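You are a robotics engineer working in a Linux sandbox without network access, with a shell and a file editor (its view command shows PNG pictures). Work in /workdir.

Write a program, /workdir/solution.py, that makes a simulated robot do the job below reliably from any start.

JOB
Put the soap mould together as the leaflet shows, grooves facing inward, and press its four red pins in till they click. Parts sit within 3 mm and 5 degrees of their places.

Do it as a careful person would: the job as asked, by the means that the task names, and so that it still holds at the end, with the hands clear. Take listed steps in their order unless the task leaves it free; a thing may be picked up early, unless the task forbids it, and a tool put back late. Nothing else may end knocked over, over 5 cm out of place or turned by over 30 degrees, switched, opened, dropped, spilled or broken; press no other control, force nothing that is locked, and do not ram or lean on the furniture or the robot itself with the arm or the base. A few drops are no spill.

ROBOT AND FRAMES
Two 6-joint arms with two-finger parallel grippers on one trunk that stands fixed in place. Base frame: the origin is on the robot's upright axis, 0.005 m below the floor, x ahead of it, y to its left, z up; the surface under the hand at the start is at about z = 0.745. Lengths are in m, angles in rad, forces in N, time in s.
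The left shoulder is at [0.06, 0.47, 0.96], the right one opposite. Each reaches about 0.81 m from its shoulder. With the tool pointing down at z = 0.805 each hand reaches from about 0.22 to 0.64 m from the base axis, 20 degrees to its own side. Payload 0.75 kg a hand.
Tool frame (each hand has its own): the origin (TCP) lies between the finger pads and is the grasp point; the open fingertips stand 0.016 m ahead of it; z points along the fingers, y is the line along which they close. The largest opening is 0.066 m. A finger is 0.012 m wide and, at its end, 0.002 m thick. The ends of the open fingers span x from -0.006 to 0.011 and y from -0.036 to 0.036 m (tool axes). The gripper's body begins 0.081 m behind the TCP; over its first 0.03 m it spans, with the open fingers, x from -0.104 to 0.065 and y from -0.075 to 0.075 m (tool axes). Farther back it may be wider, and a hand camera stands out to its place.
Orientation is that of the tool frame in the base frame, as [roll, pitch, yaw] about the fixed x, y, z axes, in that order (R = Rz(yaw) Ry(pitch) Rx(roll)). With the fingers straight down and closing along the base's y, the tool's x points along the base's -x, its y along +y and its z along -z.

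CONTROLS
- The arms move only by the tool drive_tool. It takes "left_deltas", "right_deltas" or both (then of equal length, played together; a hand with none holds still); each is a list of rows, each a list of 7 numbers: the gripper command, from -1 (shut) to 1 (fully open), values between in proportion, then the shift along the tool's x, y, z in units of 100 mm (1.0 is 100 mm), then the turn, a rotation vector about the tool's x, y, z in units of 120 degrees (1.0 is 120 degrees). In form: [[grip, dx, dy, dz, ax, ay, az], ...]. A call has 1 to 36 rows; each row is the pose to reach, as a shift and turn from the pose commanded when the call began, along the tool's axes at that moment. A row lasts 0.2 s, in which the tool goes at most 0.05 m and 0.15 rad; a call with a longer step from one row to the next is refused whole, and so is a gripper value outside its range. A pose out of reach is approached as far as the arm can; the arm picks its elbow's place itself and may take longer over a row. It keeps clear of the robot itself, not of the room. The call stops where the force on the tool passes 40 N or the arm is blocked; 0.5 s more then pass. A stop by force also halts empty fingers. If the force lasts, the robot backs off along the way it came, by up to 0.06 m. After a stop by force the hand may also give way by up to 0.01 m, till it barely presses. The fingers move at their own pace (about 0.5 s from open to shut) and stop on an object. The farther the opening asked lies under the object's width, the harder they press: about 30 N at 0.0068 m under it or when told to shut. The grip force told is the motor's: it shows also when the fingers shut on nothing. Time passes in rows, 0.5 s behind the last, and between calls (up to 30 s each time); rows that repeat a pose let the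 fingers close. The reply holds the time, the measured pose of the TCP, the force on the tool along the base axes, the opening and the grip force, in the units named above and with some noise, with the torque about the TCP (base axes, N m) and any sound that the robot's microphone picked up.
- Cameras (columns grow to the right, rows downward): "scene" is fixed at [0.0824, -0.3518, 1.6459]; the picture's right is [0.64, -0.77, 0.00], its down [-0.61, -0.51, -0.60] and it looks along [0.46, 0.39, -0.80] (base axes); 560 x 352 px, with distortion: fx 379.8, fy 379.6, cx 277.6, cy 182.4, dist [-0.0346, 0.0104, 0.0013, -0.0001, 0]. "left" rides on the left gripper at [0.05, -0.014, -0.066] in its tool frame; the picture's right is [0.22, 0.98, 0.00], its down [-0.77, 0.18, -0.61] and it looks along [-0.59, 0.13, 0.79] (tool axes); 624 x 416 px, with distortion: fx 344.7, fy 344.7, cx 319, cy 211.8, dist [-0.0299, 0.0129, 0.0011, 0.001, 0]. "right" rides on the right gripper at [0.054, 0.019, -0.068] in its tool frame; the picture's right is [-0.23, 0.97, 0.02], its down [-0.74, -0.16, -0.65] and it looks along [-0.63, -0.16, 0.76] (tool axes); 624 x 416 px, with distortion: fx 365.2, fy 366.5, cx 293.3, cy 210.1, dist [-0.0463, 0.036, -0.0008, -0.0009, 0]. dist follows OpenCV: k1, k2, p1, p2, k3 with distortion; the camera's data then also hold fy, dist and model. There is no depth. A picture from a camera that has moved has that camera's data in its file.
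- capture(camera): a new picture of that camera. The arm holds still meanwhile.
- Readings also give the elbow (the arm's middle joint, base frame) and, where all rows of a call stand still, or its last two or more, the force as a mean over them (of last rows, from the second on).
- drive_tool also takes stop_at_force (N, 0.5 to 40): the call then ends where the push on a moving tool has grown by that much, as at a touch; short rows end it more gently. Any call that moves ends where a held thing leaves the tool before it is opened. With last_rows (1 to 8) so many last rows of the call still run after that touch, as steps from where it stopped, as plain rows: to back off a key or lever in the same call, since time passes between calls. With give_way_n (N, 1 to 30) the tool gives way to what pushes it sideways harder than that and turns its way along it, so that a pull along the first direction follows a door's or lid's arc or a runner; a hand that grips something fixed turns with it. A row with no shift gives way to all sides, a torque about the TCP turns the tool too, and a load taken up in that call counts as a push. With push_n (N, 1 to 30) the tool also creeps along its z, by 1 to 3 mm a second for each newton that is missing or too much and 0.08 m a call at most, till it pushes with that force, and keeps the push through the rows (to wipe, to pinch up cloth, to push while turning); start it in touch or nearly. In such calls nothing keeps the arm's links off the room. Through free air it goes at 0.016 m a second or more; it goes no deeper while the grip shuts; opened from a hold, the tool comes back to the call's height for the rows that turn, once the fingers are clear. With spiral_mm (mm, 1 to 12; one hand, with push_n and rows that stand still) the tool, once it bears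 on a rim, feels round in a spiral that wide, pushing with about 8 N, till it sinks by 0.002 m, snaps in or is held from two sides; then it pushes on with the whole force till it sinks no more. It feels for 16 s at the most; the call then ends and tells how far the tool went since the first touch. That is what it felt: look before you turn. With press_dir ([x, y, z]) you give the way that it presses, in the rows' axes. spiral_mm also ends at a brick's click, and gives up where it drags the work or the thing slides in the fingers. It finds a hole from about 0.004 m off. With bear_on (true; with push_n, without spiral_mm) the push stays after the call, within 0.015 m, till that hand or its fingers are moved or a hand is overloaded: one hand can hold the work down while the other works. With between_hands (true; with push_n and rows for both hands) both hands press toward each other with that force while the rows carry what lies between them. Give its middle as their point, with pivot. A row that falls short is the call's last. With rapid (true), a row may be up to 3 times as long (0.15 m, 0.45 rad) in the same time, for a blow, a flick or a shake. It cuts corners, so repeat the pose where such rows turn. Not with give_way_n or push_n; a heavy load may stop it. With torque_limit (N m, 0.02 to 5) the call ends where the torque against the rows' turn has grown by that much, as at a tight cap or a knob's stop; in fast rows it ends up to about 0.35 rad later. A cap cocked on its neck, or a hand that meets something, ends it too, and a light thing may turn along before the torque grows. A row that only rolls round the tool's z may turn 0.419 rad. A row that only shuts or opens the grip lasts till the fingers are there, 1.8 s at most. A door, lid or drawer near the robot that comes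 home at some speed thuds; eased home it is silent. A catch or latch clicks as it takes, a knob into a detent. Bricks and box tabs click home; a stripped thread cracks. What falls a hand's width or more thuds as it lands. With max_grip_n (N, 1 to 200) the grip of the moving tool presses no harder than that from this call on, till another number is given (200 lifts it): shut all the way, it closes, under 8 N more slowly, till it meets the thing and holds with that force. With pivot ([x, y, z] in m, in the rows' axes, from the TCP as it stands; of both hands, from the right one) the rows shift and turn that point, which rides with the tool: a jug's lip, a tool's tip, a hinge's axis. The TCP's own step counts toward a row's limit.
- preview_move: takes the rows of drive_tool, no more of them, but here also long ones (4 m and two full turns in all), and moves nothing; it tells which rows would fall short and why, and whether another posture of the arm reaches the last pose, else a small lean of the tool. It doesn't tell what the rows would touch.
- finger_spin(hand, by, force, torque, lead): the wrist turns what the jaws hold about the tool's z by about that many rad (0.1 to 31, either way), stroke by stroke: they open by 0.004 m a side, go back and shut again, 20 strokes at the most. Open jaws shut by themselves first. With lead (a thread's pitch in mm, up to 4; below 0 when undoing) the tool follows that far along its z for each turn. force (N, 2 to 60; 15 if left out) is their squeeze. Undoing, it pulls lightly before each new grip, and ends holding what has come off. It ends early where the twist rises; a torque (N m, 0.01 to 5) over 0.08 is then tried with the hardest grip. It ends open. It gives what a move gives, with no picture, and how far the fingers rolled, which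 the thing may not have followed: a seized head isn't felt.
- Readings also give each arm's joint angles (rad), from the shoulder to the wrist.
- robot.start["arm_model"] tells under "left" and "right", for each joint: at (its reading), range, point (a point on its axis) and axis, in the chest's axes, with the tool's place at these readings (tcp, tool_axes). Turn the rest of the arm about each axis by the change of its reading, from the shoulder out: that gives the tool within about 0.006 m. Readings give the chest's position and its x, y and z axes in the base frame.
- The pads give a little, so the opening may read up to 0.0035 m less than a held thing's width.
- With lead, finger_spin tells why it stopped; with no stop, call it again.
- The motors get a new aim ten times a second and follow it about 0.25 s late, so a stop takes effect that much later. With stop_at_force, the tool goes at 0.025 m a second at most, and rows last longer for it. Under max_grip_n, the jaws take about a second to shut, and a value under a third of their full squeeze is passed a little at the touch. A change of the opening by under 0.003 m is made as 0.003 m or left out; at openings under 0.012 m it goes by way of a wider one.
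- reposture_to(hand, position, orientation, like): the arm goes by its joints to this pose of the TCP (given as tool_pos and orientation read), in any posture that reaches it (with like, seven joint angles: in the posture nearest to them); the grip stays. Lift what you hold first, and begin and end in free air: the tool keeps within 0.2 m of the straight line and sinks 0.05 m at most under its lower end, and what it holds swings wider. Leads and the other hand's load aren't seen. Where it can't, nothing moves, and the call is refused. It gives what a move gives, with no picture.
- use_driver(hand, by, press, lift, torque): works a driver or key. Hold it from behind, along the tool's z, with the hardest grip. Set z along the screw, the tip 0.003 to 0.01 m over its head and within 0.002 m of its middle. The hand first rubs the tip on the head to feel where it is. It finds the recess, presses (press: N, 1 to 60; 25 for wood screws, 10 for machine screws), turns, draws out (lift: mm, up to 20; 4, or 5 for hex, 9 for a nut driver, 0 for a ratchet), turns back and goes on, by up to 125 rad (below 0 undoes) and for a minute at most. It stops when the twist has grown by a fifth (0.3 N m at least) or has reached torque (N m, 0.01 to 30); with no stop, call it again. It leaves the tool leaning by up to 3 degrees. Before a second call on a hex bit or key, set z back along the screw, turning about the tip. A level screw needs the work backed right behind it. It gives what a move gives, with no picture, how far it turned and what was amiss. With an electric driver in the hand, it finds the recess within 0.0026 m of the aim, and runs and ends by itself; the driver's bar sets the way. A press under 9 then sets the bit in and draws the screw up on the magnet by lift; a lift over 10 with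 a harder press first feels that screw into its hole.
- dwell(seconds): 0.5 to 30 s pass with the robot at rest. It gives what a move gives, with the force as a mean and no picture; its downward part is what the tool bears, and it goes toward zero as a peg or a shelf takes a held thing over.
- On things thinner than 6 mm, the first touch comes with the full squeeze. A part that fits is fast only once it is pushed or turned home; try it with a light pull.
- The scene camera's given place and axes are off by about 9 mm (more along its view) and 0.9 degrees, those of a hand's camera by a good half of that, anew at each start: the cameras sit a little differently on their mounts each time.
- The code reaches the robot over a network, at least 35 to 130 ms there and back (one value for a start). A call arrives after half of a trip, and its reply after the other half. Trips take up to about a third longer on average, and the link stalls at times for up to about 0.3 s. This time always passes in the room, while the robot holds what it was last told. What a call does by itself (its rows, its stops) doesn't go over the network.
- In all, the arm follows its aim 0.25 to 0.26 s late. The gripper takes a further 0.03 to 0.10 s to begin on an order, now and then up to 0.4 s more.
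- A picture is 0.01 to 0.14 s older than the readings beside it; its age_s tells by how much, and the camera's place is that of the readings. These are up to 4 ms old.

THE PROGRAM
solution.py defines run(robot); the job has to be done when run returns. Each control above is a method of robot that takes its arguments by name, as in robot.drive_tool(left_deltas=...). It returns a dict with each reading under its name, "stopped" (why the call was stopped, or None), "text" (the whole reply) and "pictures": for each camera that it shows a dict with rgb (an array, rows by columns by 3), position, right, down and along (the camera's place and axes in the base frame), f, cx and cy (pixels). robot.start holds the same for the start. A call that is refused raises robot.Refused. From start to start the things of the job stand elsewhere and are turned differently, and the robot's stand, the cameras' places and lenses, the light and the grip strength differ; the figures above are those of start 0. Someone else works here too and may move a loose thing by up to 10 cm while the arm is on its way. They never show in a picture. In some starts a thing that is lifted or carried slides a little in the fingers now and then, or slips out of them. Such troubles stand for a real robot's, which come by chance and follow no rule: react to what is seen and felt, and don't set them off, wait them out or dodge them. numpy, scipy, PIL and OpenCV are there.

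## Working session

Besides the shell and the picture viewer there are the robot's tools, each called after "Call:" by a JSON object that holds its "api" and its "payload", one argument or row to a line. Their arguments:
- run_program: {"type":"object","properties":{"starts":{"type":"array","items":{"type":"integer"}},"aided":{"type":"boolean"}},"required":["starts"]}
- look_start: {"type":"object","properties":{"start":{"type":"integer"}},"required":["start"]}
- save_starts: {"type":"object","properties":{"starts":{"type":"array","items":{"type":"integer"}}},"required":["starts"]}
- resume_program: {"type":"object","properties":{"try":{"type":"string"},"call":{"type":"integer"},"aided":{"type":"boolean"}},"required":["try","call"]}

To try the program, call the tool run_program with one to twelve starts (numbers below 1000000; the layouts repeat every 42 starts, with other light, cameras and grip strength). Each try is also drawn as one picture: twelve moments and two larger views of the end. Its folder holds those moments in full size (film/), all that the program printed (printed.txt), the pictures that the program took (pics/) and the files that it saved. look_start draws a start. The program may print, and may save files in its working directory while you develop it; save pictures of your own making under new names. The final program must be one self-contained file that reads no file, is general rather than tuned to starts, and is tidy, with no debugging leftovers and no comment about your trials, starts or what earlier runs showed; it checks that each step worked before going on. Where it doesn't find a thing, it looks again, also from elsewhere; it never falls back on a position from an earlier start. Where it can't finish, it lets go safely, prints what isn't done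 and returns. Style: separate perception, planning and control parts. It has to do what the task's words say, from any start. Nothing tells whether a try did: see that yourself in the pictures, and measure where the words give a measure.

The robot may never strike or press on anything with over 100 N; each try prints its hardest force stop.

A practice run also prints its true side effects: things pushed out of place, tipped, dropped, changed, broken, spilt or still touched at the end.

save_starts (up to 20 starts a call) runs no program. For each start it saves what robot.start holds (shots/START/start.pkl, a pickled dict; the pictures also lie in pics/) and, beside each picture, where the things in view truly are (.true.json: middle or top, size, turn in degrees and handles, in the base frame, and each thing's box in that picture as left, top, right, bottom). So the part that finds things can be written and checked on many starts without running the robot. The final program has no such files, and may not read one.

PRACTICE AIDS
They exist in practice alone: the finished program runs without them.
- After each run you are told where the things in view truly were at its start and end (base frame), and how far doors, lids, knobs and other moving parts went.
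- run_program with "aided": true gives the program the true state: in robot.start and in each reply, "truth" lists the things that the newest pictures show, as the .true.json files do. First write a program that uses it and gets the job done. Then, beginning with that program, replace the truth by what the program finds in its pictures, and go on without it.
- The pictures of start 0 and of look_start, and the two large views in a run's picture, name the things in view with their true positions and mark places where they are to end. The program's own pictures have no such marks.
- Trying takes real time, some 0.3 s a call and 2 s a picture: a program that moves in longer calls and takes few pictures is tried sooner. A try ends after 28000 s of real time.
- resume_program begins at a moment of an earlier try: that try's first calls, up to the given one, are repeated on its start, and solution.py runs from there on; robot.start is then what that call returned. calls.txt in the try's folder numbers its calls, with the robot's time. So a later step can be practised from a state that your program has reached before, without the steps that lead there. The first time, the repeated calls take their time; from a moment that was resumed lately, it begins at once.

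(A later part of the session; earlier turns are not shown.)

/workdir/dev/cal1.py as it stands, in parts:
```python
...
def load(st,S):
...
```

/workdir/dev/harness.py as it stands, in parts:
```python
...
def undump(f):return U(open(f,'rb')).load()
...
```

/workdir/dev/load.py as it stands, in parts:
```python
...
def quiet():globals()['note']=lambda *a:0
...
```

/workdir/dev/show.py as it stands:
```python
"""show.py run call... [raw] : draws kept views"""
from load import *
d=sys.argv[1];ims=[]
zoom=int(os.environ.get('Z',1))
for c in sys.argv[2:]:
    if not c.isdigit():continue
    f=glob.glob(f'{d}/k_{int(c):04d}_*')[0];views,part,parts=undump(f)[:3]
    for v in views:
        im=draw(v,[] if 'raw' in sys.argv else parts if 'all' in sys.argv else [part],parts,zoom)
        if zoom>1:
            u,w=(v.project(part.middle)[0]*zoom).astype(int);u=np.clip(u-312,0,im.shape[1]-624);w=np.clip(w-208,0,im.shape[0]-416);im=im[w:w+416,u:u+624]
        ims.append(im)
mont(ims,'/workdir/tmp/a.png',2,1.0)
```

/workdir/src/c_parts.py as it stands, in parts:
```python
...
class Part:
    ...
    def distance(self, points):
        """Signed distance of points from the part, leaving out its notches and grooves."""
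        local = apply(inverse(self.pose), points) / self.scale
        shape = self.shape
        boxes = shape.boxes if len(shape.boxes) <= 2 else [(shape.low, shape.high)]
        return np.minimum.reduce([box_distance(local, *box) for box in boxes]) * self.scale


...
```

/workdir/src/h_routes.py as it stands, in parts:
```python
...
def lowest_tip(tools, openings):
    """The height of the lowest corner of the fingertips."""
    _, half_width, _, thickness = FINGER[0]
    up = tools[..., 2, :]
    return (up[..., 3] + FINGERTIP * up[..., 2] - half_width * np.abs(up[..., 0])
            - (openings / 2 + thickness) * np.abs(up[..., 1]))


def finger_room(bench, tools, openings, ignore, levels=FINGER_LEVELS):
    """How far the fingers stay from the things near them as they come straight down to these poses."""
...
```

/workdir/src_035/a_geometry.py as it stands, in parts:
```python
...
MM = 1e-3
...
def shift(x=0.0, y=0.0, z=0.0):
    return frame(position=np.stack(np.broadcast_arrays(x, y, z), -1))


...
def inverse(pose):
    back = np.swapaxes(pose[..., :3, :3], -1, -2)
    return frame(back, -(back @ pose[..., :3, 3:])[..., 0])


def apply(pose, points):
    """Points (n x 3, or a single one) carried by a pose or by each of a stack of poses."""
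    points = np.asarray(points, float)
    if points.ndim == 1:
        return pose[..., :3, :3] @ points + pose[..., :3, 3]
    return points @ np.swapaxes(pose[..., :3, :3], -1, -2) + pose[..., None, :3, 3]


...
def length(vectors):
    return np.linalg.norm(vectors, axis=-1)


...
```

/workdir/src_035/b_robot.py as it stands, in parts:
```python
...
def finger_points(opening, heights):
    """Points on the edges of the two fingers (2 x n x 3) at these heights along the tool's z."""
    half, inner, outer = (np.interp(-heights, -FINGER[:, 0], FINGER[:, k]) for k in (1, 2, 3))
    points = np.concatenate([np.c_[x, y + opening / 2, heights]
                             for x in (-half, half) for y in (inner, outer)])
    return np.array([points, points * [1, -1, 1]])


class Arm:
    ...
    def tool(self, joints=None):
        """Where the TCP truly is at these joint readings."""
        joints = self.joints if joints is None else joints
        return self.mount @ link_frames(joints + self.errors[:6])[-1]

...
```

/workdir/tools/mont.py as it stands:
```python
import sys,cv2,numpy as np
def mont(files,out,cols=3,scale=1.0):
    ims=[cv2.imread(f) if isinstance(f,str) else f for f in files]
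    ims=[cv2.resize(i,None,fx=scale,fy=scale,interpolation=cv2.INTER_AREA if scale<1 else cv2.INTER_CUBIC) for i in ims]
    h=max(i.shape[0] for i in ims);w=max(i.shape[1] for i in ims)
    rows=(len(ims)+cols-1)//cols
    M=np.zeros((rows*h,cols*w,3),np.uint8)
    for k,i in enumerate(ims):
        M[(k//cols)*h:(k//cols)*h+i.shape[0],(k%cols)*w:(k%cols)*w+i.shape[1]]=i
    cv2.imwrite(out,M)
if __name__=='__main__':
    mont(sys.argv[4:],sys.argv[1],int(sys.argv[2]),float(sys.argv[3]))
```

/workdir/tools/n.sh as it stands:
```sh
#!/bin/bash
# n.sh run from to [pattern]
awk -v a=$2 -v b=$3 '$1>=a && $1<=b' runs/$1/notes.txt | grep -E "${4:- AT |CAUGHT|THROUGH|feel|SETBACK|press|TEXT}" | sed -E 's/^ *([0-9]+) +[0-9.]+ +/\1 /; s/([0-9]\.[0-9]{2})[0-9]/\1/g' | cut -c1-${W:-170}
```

View /workdir/tmp/a.png

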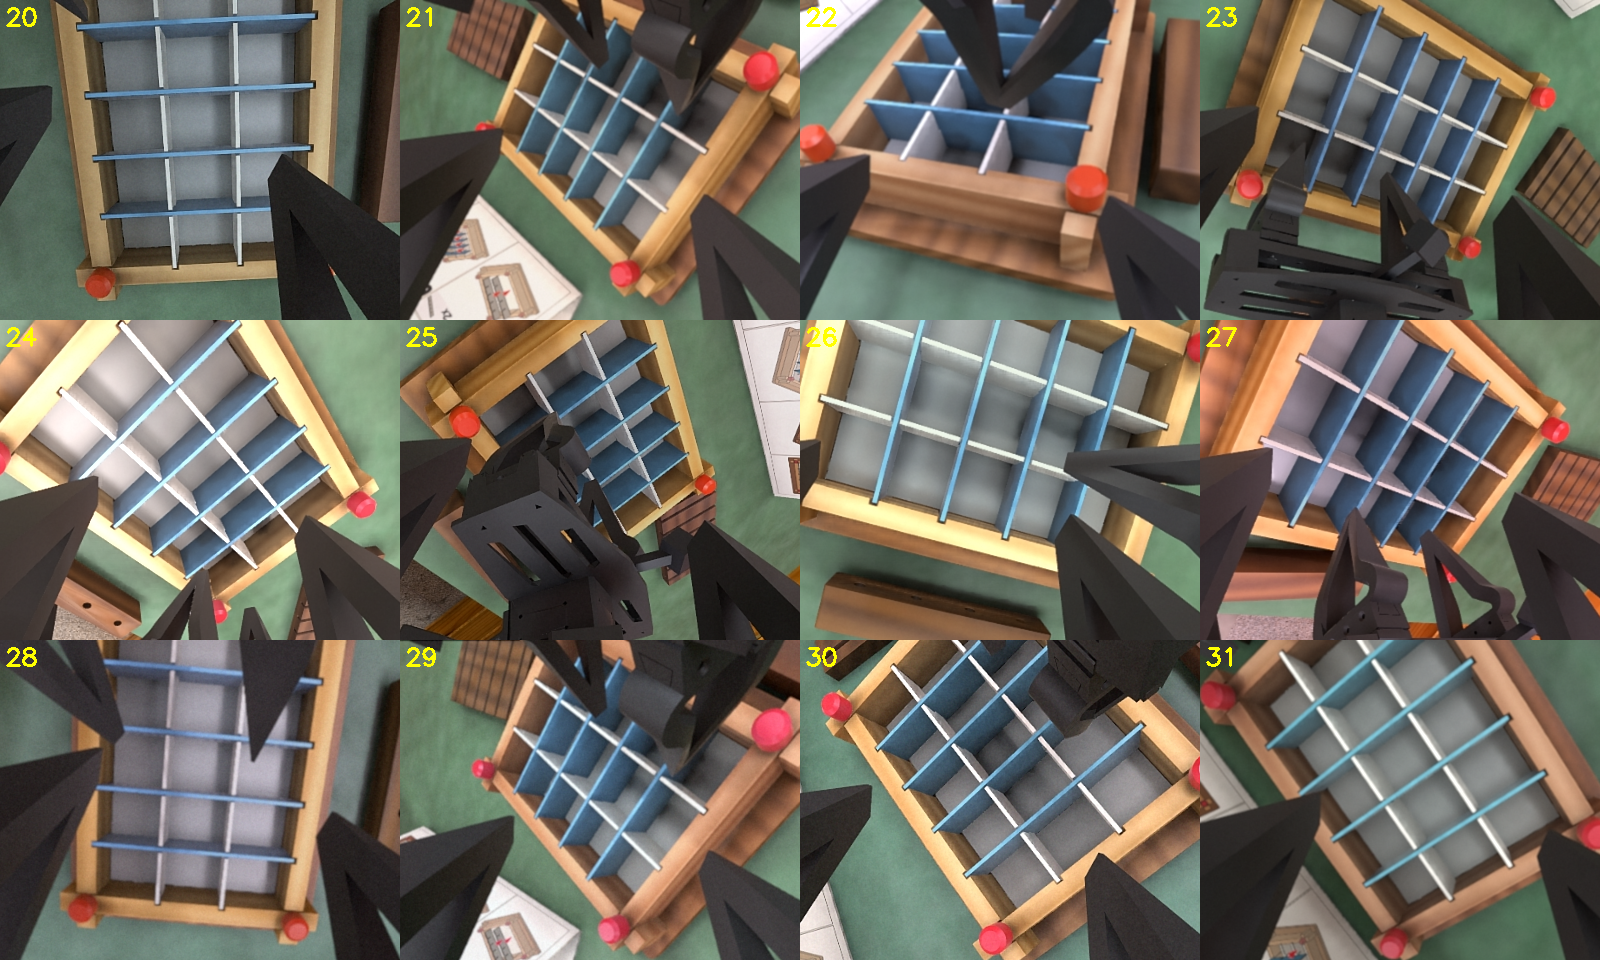

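```bash
cd /workdir && export OPENBLAS_NUM_THREADS=1; W=150 tools/n.sh 036_start24 465 471 "follow|settle"; W=150 tools/n.sh 036_start24 503 509 "follow|settle"; W=150 tools/n.sh 036_start24 681 688 "follow|settle";  cat > tmp/t.py <<'E'
exec(open('/workdir/dev/load.py').read())
quiet()
for call,side in ((471,1),(509,1),(688,0),(727,0)):
    d='036_start24'
    B=undump(glob.glob(f'runs/{d}/ck_{call:04d}*')[0]).bench;arm=B.arms[side]
    T=arm.tool();op=arm.opening;h=lowest_tip(T,op)-B.table
    pin=min([p for p in B.loose if p.kind=='pin'],key=lambda p:length(p.middle-T[:3,3]))
    G=shift(z=-h+0.001)@T
    print(call,'room at goal',finger_room(B,G[None],np.array([op]),[pin])/MM,'here',finger_room(B,T[None],np.array([op]),[pin])/MM)
    for pose in (T,G):
        e=finger_points(op,np.arange(16,-60,-1)*MM).reshape(-1,3);e=np.vstack([e*[k,1,1] for k in np.linspace(0,1,6)])
        for p in B.parts:
            dd=p.distance(apply(pose,e))
            if dd.min()<0.003 and p is not pin:print('   ',p.kind,dd.min()/MM,e[dd.argmin()]/MM,apply(inverse(p.pose)@pose,e[dd.argmin()])/MM)
E
python tmp/t.py
```

```text
467 follow block 1 0.20 [0.1 -0.3 0.0 -0.0 0.1 -0.9]
467 follow pin 1 0.61 [0.9 -0.7 -0.0 0.3 0.2 -0.7]
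469 follow block 1 0.36 [0.2 -1.0 0.1 -0.2 0.1 1.7]
469 follow pin 1 0.67 [-0.0 -0.6 -0.0 -0.4 -0.3 0.5]
470 settle [0.7 0.5 -1.2 -1.0 4.8 -10.2] 0.04
504 follow block 1 0.55 [0.5 -0.6 -0.1 0.2 0.1 -2.9]
504 follow pin 1 0.59 [1.1 -0.5 -0.0 0.2 0.1 4.4]
506 follow block 1 0.55 [0.1 0.0 -0.1 0.2 0.1 -0.9]
506 follow pin 1 0.64 [0.2 0.1 -0.0 0.4 0.4 9.2]
507 settle [2.4 -1.5 -1.3 -7.2 -4.3 -7.5] 0.02
508 settle [-0.5 -0.6 0.7 -1.1 -5.4 -7.9] 0.69
682 follow block 1 0.77 [0.7 4.1 0.0 -0.6 0.2 2.8]
682 follow pin 1 0.51 [0.6 -0.2 -0.0 -0.9 0.2 9.0]
685 follow block 1 0.76 [-0.1 0.2 -0.0 -0.5 -0.0 -0.3]
685 follow pin 1 0.56 [-0.8 -0.2 -0.1 -1.8 0.5 -8.2]
686 settle [1.0 1.7 -1.1 1.5 4.8 5.6] 0.28
687 settle [-0.5 0.2 -0.8 3.2 5.9 6.2] -0.53
471 room at goal [-0.33] here [-0.27]
    block -0.7624453756225102 [15.2  24.65 -8.  ] [-87.63  16.49  29.11]
    block -2.4999670310141133 [ 11.04  27.25 -16.  ] [-85.65  15.1   27.27]
509 room at goal [0.93] here [0.93]
    block -0.20592606839279967 [ 16.8  28.  -12. ] [-87.61  17.39  29.59]
    block -1.673161181990497 [ 11.76  30.27 -19.  ] [-86.12  15.92  27.31]
688 room at goal [-1.75] here [1.07]
    base 0.3683324515159139 [ 8.25 17.39 10.  ] [  41.19 -114.41   17.22]
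    base -1.746020084375215 [10.5  19.38  4.  ] [  37.   -112.3    14.65]
    long wall 1.6870258595163663 [ 28.23  37.28 -52.  ] [ 0.69 -9.45 43.41]
727 room at goal [-0.66] here [0.83]
    base 0.6329928455968938 [ 9.38 18.38  7.  ] [  39.74 -114.5    17.62]
    long wall 2.9316319036322755 [ 28.69  35.43 -46.  ] [  4.18 -10.75  43.32]
    base -1.335113211638266 [11.25 20.04  2.  ] [  36.32 -112.63   15.85]
    long wall 1.462876366352224 [ 28.23  37.28 -52.  ] [ 2.46 -9.24 43.34]
```

```bash
cd /workdir && export OPENBLAS_NUM_THREADS=1; W=130 tools/n.sh 036_start26 654 740 "ROUTE|AT |CAUGHT|guide|watcher|load" | head -75; ls runs/036_start26 | grep -E "k_0(6[6-9]|70)" | tr '\n' ' '
```

```text
654 ROUTE 1.5 pin pick R h59 a40u at [406.4 -183.2]
665 ROUTE 0.4 pin fit R 1
666 watcher 0.79 0.61 [-55.0 -143.0 103.8]
669 load 0.37 0.37 [1.1 0.0 -1.4 3.3 -21.8 1.0] 18.30
669 AT 53.15 [3.8 -3.2 26.6] push -0.49 
673 load 0.39 0.39 [-0.0 0.0 -0.0 1.1 5.1 0.3] 18.30
673 AT 53.15 [-0.2 0.2 24.5] push 0.98 
675 guide 5.00 [0.2 0.2 15.9] -0.27
676 guide 5.00 [-0.1 0.8 12.8] -0.12
677 guide 5.00 [0.4 -0.3 6.5] -0.17
678 guide 5.00 [0.8 -0.9 3.7] 0.76
680 load 0.38 0.38 [0.3 0.5 -0.1 9.5 -28.8 3.9] 18.30
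680 AT 53.15 [2.7 -2.0 3.6] push 0.76 
681 guide 2.20 [2.0 1.1 2.8] 1.63
682 guide 2.20 [2.0 1.1 2.8] 0.20
683 guide 2.20 [0.9 2.0 3.0] 0.52
684 guide 2.20 [-1.5 -0.3 2.7] -1.15
685 guide 2.20 [-2.5 -1.8 3.2] -0.61
686 guide 2.20 [0.1 0.1 3.3] -0.47
687 guide -2.80 [-2.5 3.2 2.6] 3.67
689 load 0.34 0.34 [0.3 0.2 -0.2 0.9 -10.9 0.5] 18.30
689 AT 53.15 [-1.1 2.8 3.0] push 3.67 
689 CAUGHT pin 1 51.70 [1.0] [1.0]
690 guide 5.00 [1.3 -0.3 3.3] 0.67
694 load 0.43 0.43 [-0.9 0.5 1.1 -3.9 14.5 -1.1] 18.30
694 AT 53.15 [0.7 1.5 23.8] push 0.62 
696 guide 5.00 [0.4 -1.0 15.1] 1.18
697 guide 5.00 [-0.4 0.6 9.2] 0.96
698 guide 5.00 [-1.1 1.2 6.4] -1.68
700 load 0.48 0.48 [-0.5 0.7 0.5 23.3 5.4 8.0] 18.30
700 AT 53.15 [-1.2 0.3 6.0] push -1.68 
701 guide 2.20 [-1.4 0.4 3.2] -0.17
702 guide 2.20 [-1.8 -0.9 3.1] -0.29
703 guide 2.20 [0.1 0.3 2.8] -0.06
704 guide -2.80 [-0.2 1.0 1.1] 2.08
706 load 0.45 0.45 [-0.0 0.3 0.3 12.2 9.2 3.9] 18.30
706 AT 53.15 [-0.8 0.9 1.3] push 2.08 
706 CAUGHT pin 1 51.70 [1.0] [1.0]
707 guide 5.00 [1.4 -2.3 0.2] -0.89
711 load 0.53 0.53 [-0.3 0.1 0.6 -14.6 16.2 -4.6] 18.30
711 AT 53.15 [-0.0 3.8 25.6] push 0.26 
713 guide 5.00 [-0.6 0.1 17.0] 0.84
714 guide 5.00 [-1.7 0.6 13.7] 0.53
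715 guide 5.00 [-1.4 -2.0 6.3] 0.15
716 guide 5.00 [-0.1 -0.5 5.9] -0.21
718 load 0.52 0.52 [0.4 0.3 0.0 14.7 -17.2 4.7] 18.30
718 AT 53.15 [0.5 -1.7 6.0] push -0.21 
719 guide 2.20 [0.3 -0.3 1.8] 0.56
720 guide -2.80 [-1.0 2.4 1.2] 0.21
721 guide -2.80 [-1.6 3.7 1.1] -0.01
722 guide -2.80 [-1.5 3.5 1.1] -0.15
723 guide -2.80 [-1.3 3.3 1.1] -1.28
724 guide -2.80 [-1.3 3.1 1.1] 1.43
726 load 0.45 0.52 [-1.0 0.1 0.3 13.5 103.1 4.2] 18.30
726 AT 53.15 [-6.9 5.1 1.6] push 1.43 
726 CAUGHT pin 1 51.70 [1.0] [1.0]
727 guide 5.00 [-3.0 -0.1 1.0] -4.84
731 load 0.44 0.54 [0.5 -0.0 0.4 -8.6 -67.5 -2.6] 18.30
731 AT 53.15 [4.1 -0.5 25.5] push 0.12 
733 guide 5.00 [-0.1 -0.5 18.1] -5.07
734 guide 5.00 [-1.0 0.4 14.5] -0.96
735 guide 5.00 [-0.5 0.0 10.3] -0.17
736 guide 5.00 [-0.4 -0.3 5.5] -0.43
738 load 0.53 0.53 [0.2 0.1 0.2 11.7 -20.8 3.4] 18.30
738 AT 53.15 [0.6 -1.8 5.6] push -0.43 
739 guide 2.20 [0.0 -0.8 0.8] 0.59
740 guide 2.20 [-0.2 -0.8 0.9] 0.05
ck_0665_step7.pkl ck_0669_over.pkl k_0669_watch.pkl k_0673_watch.pkl k_0680_watch.pkl k_0689_watch.pkl k_0694_watch.pkl k_0700_watch.pkl k_0706_watch.pkl 
```

```bash
cd /workdir && export OPENBLAS_NUM_THREADS=1; cat dev/calls.py; python dev/calls.py runs/036_start26/ck_0669_over.pkl right 674 705; python dev/show.py runs/036_start26 706 726
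```

```text
# calls.py CK side from to : tool place, force, push per call
exec(open('/workdir/dev/load.py').read())
ck,side,a,b=sys.argv[1:5]
j=undump(ck);B=j.bench;arm=B.arms[SIDES.index(side)]
for c,n,kw,r in records(os.path.dirname(ck)):
    if int(a)<=c<=int(b) and n!='capture' and side+'_deltas' in kw:
        j.driver.take_in(r);rows=np.array(kw[side+'_deltas'])
        print(c,(arm.tool()[:3,3]*1e3).round(1),'cmd',(arm.tool()[:3,:3]@rows[-1,1:4]*100).round(1),len(rows),'F',r[side+'_ft_force'],'push',round(j.driver.push[arm],1),'open',r[side+'_opening'],'q',arm.joints.round(2),str(r['stopped'])[:70])
674 [ 616.4 -134.2  878.5] cmd [ 0.4  1.1 -1.4] 1 F [-1.4, -0.4, 3.0] push 0.6 open 0.0183 q [0.45 0.77 1.16 0.55 0.64 2.26] None
675 [ 617.  -134.2  873.2] cmd [ 0.8 -0.  -5. ] 2 F [-1.2, -0.4, 2.1] push -0.3 open 0.0183 q [0.45 0.78 1.16 0.56 0.63 2.25] None
676 [ 617.6 -133.9  870.1] cmd [ 0.8  0.3 -3.8] 1 F [-1.2, -0.3, 2.3] push -0.1 open 0.0183 q [0.45 0.78 1.16 0.56 0.63 2.24] None
677 [ 617.  -134.1  863.8] cmd [ 1.   0.4 -3.2] 1 F [-6.9, -3.4, 1.5] push -0.2 open 0.0183 q [0.45 0.79 1.16 0.56 0.62 2.24] None
678 [ 616.6 -134.4  861. ] cmd [ 0.3  0.2 -1.5] 1 F [-9.3, -3.7, 2.3] push 0.8 open 0.0183 q [0.45 0.8  1.16 0.56 0.62 2.24] None
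681 [ 619.3 -133.9  860.2] cmd [-0.7  6.6 -1.5] 2 F [-9.9, -5.5, 3.0] push 1.6 open 0.0183 q [0.45 0.8  1.15 0.56 0.62 2.24] None
682 [ 619.3 -133.9  860.2] cmd [-0.4  0.1 -0.4] 1 F [-9.8, -6.2, 1.5] push 0.2 open 0.0183 q [0.45 0.8  1.15 0.56 0.62 2.24] None
683 [ 619.9 -132.9  860.4] cmd [-1.   1.9 -1. ] 1 F [-8.0, -4.8, 2.1] push 0.5 open 0.0183 q [0.45 0.81 1.15 0.56 0.61 2.25] None
684 [ 618.2 -130.2  860.1] cmd [-1.2  1.8  5.3] 2 F [-5.9, -2.9, 0.4] push -1.2 open 0.0183 q [0.46 0.81 1.15 0.55 0.62 2.26] None
685 [ 616.8 -129.3  860.6] cmd [ 2.9 -5.7 -0.8] 2 F [-9.4, -3.6, 0.7] push -0.6 open 0.0183 q [0.46 0.81 1.15 0.56 0.62 2.25] None
686 [ 618.5 -132.1  860.7] cmd [ 0.9 -3.   0.1] 1 F [-9.9, -2.7, 0.8] push -0.5 open 0.0183 q [0.45 0.81 1.15 0.57 0.62 2.24] None
687 [ 620.4 -130.6  859.8] cmd [ -3.6   0.4 -12.8] 3 F [2.5, 1.4, 6.7] push 3.7 open 0.0183 q [0.45 0.81 1.16 0.6  0.59 2.21] None
690 [ 618.3 -131.9  860.3] cmd [ 4.6  0.7 11.2] 3 F [-11.4, -5.1, 1.6] push 0.7 open 0.0183 q [0.45 0.81 1.15 0.58 0.62 2.22] None
691 [ 616.6 -133.3  890.6] cmd [-4.  -3.2 43.7] 4 F [11.1, 5.8, -3.1] push -7.3 open 0.0183 q [0.45 0.74 1.2  0.61 0.6  2.2 ] None
692 [ 616.2 -133.9  881.8] cmd [ -6.    4.3 -28.5] 2 F [0.9, 0.4, 3.2] push 0.6 open 0.0183 q [0.45 0.74 1.22 0.63 0.57 2.18] None
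695 [ 615.1 -132.7  878. ] cmd [0.7 2.  0.6] 1 F [-6.0, -3.9, 1.7] push 0.4 open 0.0183 q [0.45 0.75 1.22 0.63 0.57 2.18] None
696 [ 614.5 -133.   873.2] cmd [ 1.3  0.4 -3.6] 1 F [-9.9, -5.6, 2.3] push 1.2 open 0.0183 q [0.45 0.76 1.22 0.63 0.57 2.18] None
697 [ 616.3 -132.2  867.3] cmd [ 0.9  0.8 -4.8] 1 F [-9.6, -4.2, 2.4] push 1.0 open 0.0183 q [0.45 0.77 1.21 0.63 0.57 2.18] None
698 [ 616.3 -132.1  864.5] cmd [-3.7 -1.9 -7. ] 2 F [3.2, 0.6, 1.2] push -1.7 open 0.0183 q [0.45 0.78 1.22 0.66 0.55 2.15] None
701 [ 616.  -132.1  861.6] cmd [-1.4 -0.5 -5.6] 2 F [1.9, 1.1, 2.6] push -0.2 open 0.0183 q [0.45 0.78 1.23 0.67 0.54 2.14] None
702 [ 614.8 -131.6  861.5] cmd [ 3.2 -4.7  1.2] 2 F [3.0, 1.6, 2.2] push -0.3 open 0.0183 q [0.45 0.78 1.23 0.68 0.54 2.12] None
703 [ 615.8 -133.5  861.2] cmd [ 1.  -1.7 -0.5] 1 F [1.0, 1.6, 2.3] push -0.1 open 0.0183 q [0.45 0.78 1.23 0.68 0.54 2.12] None
704 [ 616.6 -133.6  859.5] cmd [-0.3  1.4 -5. ] 2 F [-2.0, -0.6, 4.5] push 2.1 open 0.0183 q [0.45 0.78 1.23 0.69 0.54 2.11] None
```

View /workdir/tmp/a.png

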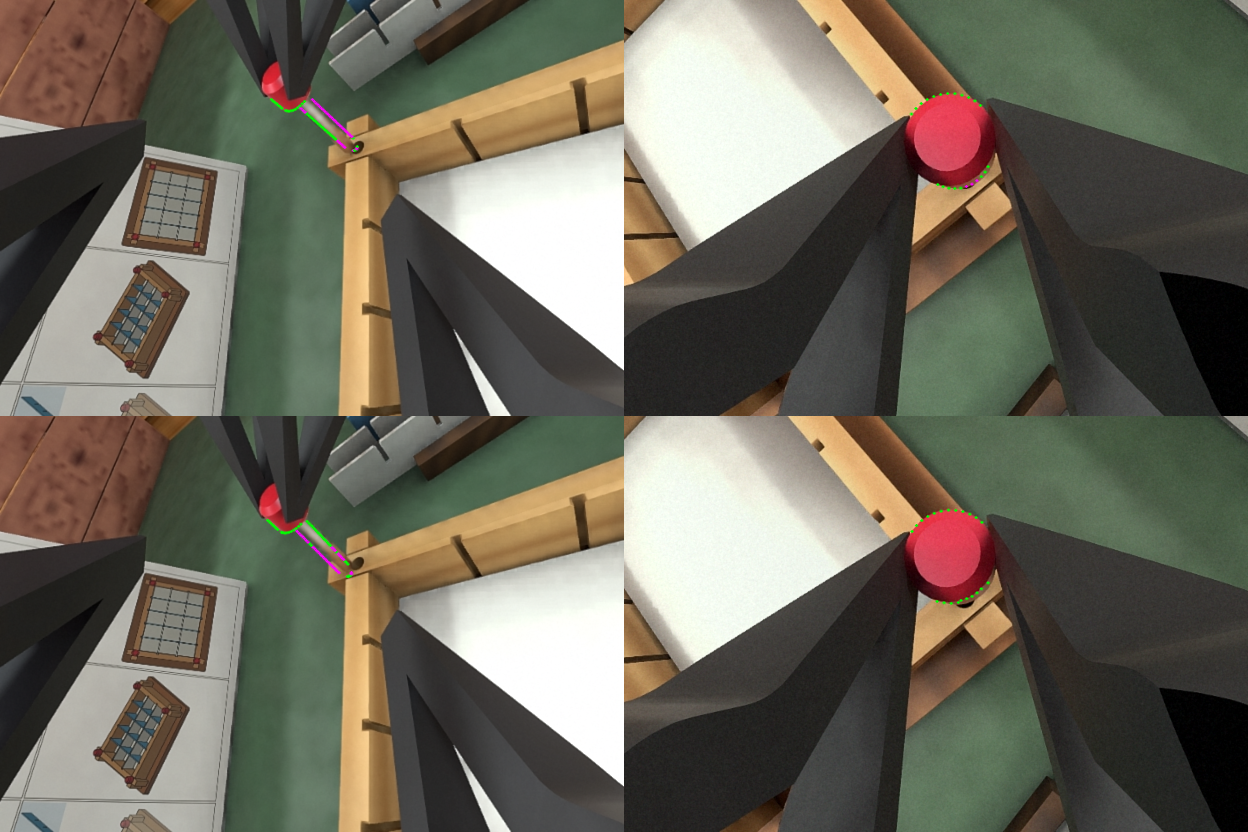

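```bash
cd /workdir && export OPENBLAS_NUM_THREADS=1; W=130 tools/n.sh 036_start26 811 1030 "ROUTE|AT |CAUGHT|watcher" | cut -c1-70 | paste - - | head -32; python - <<'E'
import glob,re,collections
S=collections.defaultdict(list)
for f in sorted(glob.glob('/workdir/runs/03[0-6]_*/notes.txt')):
    g=None;n=0
    for l in open(f):
        m=re.search(r'ROUTE \S+ pin (pick|hand over) . h\d+ (a\d+.)',l)
        if m:g=m.group(2)
        if 'pin fit' in l:n=0
        if 'CAUGHT pin' in l:n+=1
        if 'THROUGH pin' in l or 'pin does not go in' in l:S[g].append(n)
for g in sorted(S,key=lambda g:int(g[1:-1]) if g else 0):print(g,len(S[g]),collections.Counter(S[g]))
E
python dev/show.py runs/036_start26 $(grep -E "CAUGHT pin" runs/036_start26/notes.txt | awk '$1>811{print $1}' | head -2)
```

```text
816 ROUTE 2.7 pin fit R 1	817 watcher 0.80 0.58 [-87.6 -146.1 75.5]
820 AT 53.15 [-1.9 -0.2 29.2] push -0.04 	824 AT 53.15 [-0.3 -0.8 25.0] push -0.11 
830 AT 53.15 [-1.5 -1.2 5.6] push 0.85 	836 AT 53.15 [-0.5 -0.3 0.5] push 2.96 
836 CAUGHT pin 1 51.70 [1.0] [1.0]	841 AT 53.15 [-0.3 1.9 23.4] push -0.23 
848 AT 53.15 [0.9 0.5 6.3] push -1.65 	860 AT 53.15 [-0.6 4.5 0.6] push -1.06 
860 CAUGHT pin 1 51.70 [1.0] [1.0]	865 AT 53.15 [0.2 1.5 26.0] push -0.34 
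872 AT 53.15 [0.1 -1.2 4.1] push -3.53 	879 AT 53.15 [-2.3 1.1 0.7] push 2.15 
879 CAUGHT pin 1 51.70 [1.0] [1.0]	884 AT 53.15 [-1.0 0.5 25.7] push 0.58 
891 AT 53.15 [-1.2 -1.1 4.7] push 0.12 	902 AT 53.15 [-0.6 0.9 0.4] push 2.31 
902 CAUGHT pin 1 51.70 [1.0] [1.0]	907 AT 53.15 [0.1 1.0 25.5] push -0.40 
914 AT 53.15 [-0.2 -1.2 4.7] push -0.09 	929 AT 53.15 [0.1 4.4 0.7] push 0.18 
929 CAUGHT pin 1 51.70 [1.0] [1.0]	934 AT 53.15 [-1.4 0.2 23.8] push 0.10 
940 AT 53.15 [-0.4 -0.0 6.4] push 0.75 	949 AT 53.15 [-2.0 2.0 0.6] push 3.74 
949 CAUGHT pin 1 51.70 [1.0] [1.0]	954 AT 53.15 [0.1 1.0 25.5] push 0.29 
961 AT 53.15 [-0.7 -1.3 4.6] push -1.12 	972 AT 53.15 [-0.6 3.1 0.8] push 2.33 
972 CAUGHT pin 1 51.70 [1.0] [1.0]	978 ROUTE 6.4 pin put down R [444.4 -478.7 748.9]
988 ROUTE 0.9 pin pick R h59 a40d at [427.9 -451.0]	996 ROUTE 0.3 pin fit R 1
997 watcher 0.84 0.61 [-46.8 -163.7 75.4]	1000 AT 53.15 [3.7 -6.9 18.4] push 0.24 
1004 AT 53.15 [1.1 0.8 23.9] push 0.30 	1011 AT 53.15 [0.0 -0.8 6.0] push -0.28 
1020 AT 53.15 [0.9 -1.6 -2.4] push 0.35 	1024 watcher 1.43 0.97 [-117.3 -98.5 104.3]
a0d 4 Counter({0: 4})
a0u 1 Counter({0: 1})
a25d 3 Counter({0: 3})
a25u 2 Counter({0: 2})
a40u 25 Counter({0: 21, 1: 2, 7: 2})
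a40d 3 Counter({0: 3})
a48u 15 Counter({0: 11, 2: 3, 3: 1})
a48d 11 Counter({0: 10, 1: 1})
a54d 5 Counter({0: 4, 1: 1})
a54u 1 Counter({1: 1})
a60d 37 Counter({0: 33, 7: 2, 1: 2})
a60u 26 Counter({0: 24, 1: 2})
```

View /workdir/tmp/a.png

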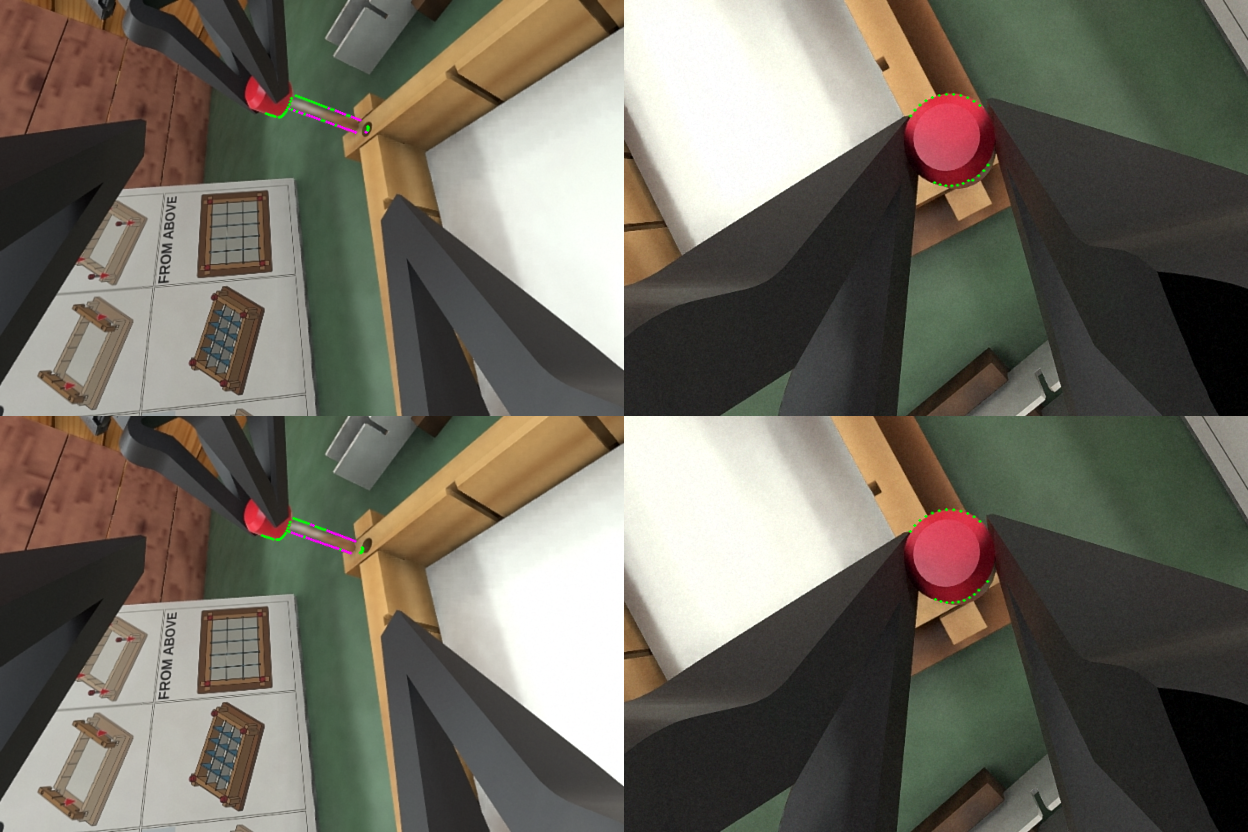

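```bash
cd /workdir && ls && cp -r src src_036 && wc -l src/* && cat tools/build.py && cat tools/sub.py
```

```text
dev
pics
runs
shots
solution.py
src
src_029
src_035
start0
tmp
tools
   113 src/a_geometry.py
   134 src/b_robot.py
   374 src/c_parts.py
   310 src/d_vision.py
   438 src/e_finding.py
   186 src/f_tracking.py
   180 src/g_planning.py
   542 src/h_routes.py
   236 src/i_driver.py
   434 src/j_skills.py
   193 src/k_job.py
  3140 total
"""build.py final | [resume=ck.pkl] [action=file.py]"""
import sys,glob,re
src='\n\n'.join(open(f).read() for f in sorted(glob.glob('/workdir/src/[a-z]_*.py')))
if 'final' in sys.argv:
    src=''.join(l for l in src.splitlines(True) if '#DBG' not in l)
else:
    o=dict(a.split('=') for a in sys.argv[1:]);o={k:v if k=='stop' else glob.glob('/workdir/'+v)[0] for k,v in o.items()};print(o)
    src+=f'''

import sys;sys.path.insert(0,'/workdir/dev');import harness
from harness import note,checkpoint,keep
cv2.setNumThreads(1)
_run=run
def run(robot):harness.main(robot,globals(),_run,**{o!r})
'''
compile(src,'solution.py','exec')
open('/workdir/solution.py','w').write(src);print(len(src.splitlines()),'lines')
import ast,builtins,dis,types
tree=ast.parse(src);g={}
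if 'final' in sys.argv:exec(compile(src,'s','exec'),g)
else:exec(compile(src.split('\nimport sys;')[0],'s','exec'),g);g.update(dict.fromkeys('note checkpoint keep harness _run sys'.split()))
def walk(c):
    for i in dis.get_instructions(c):
        if i.opname=='LOAD_GLOBAL' and i.argval not in g and not hasattr(builtins,i.argval):print('UNDEFINED',i.argval,c.co_name)
    for k in c.co_consts:
        if isinstance(k,types.CodeType):walk(k)
walk(compile(src,'s','exec'))
N=list(ast.walk(tree))
defined={n.attr for n in N if isinstance(n,ast.Attribute) and isinstance(n.ctx,ast.Store)}|{n.name for n in N if isinstance(n,ast.FunctionDef)}|{n.target.id for n in N if isinstance(n,ast.AnnAssign)}|{'softness'}
for n in N:
    if isinstance(n,ast.Attribute) and ast.unparse(n.value).split('.')[-1] in('self','bench','driver','skills','arm','part','pin','view','step') and n.attr not in defined:print('NO ATTR',ast.unparse(n),n.lineno)
used={n.id for n in N if isinstance(n,ast.Name) and isinstance(n.ctx,ast.Load)}|{n.attr for n in N if isinstance(n,ast.Attribute) and isinstance(n.ctx,ast.Load)}
un=[k for k in list(g)+list(defined) if k not in used and not k.startswith('_') and k not in('run','sys')]
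if un:print('UNUSED',sorted(set(un)))
import glob
def sub(f,a,b):
    f=glob.glob('/workdir/src/'+f+'*')[0] if '/' not in f else f
    s=open(f).read();assert s.count(a)==1,(f,s.count(a),a);open(f,'w').write(s.replace(a,b))
def between(f,a,b,new):
    f=glob.glob('/workdir/src/'+f+'*')[0] if '/' not in f else f
    s=open(f).read();i=s.index(a);j=s.index(b,i+1) if b else len(s);open(f,'w').write(s[:i]+new+s[j:])
```

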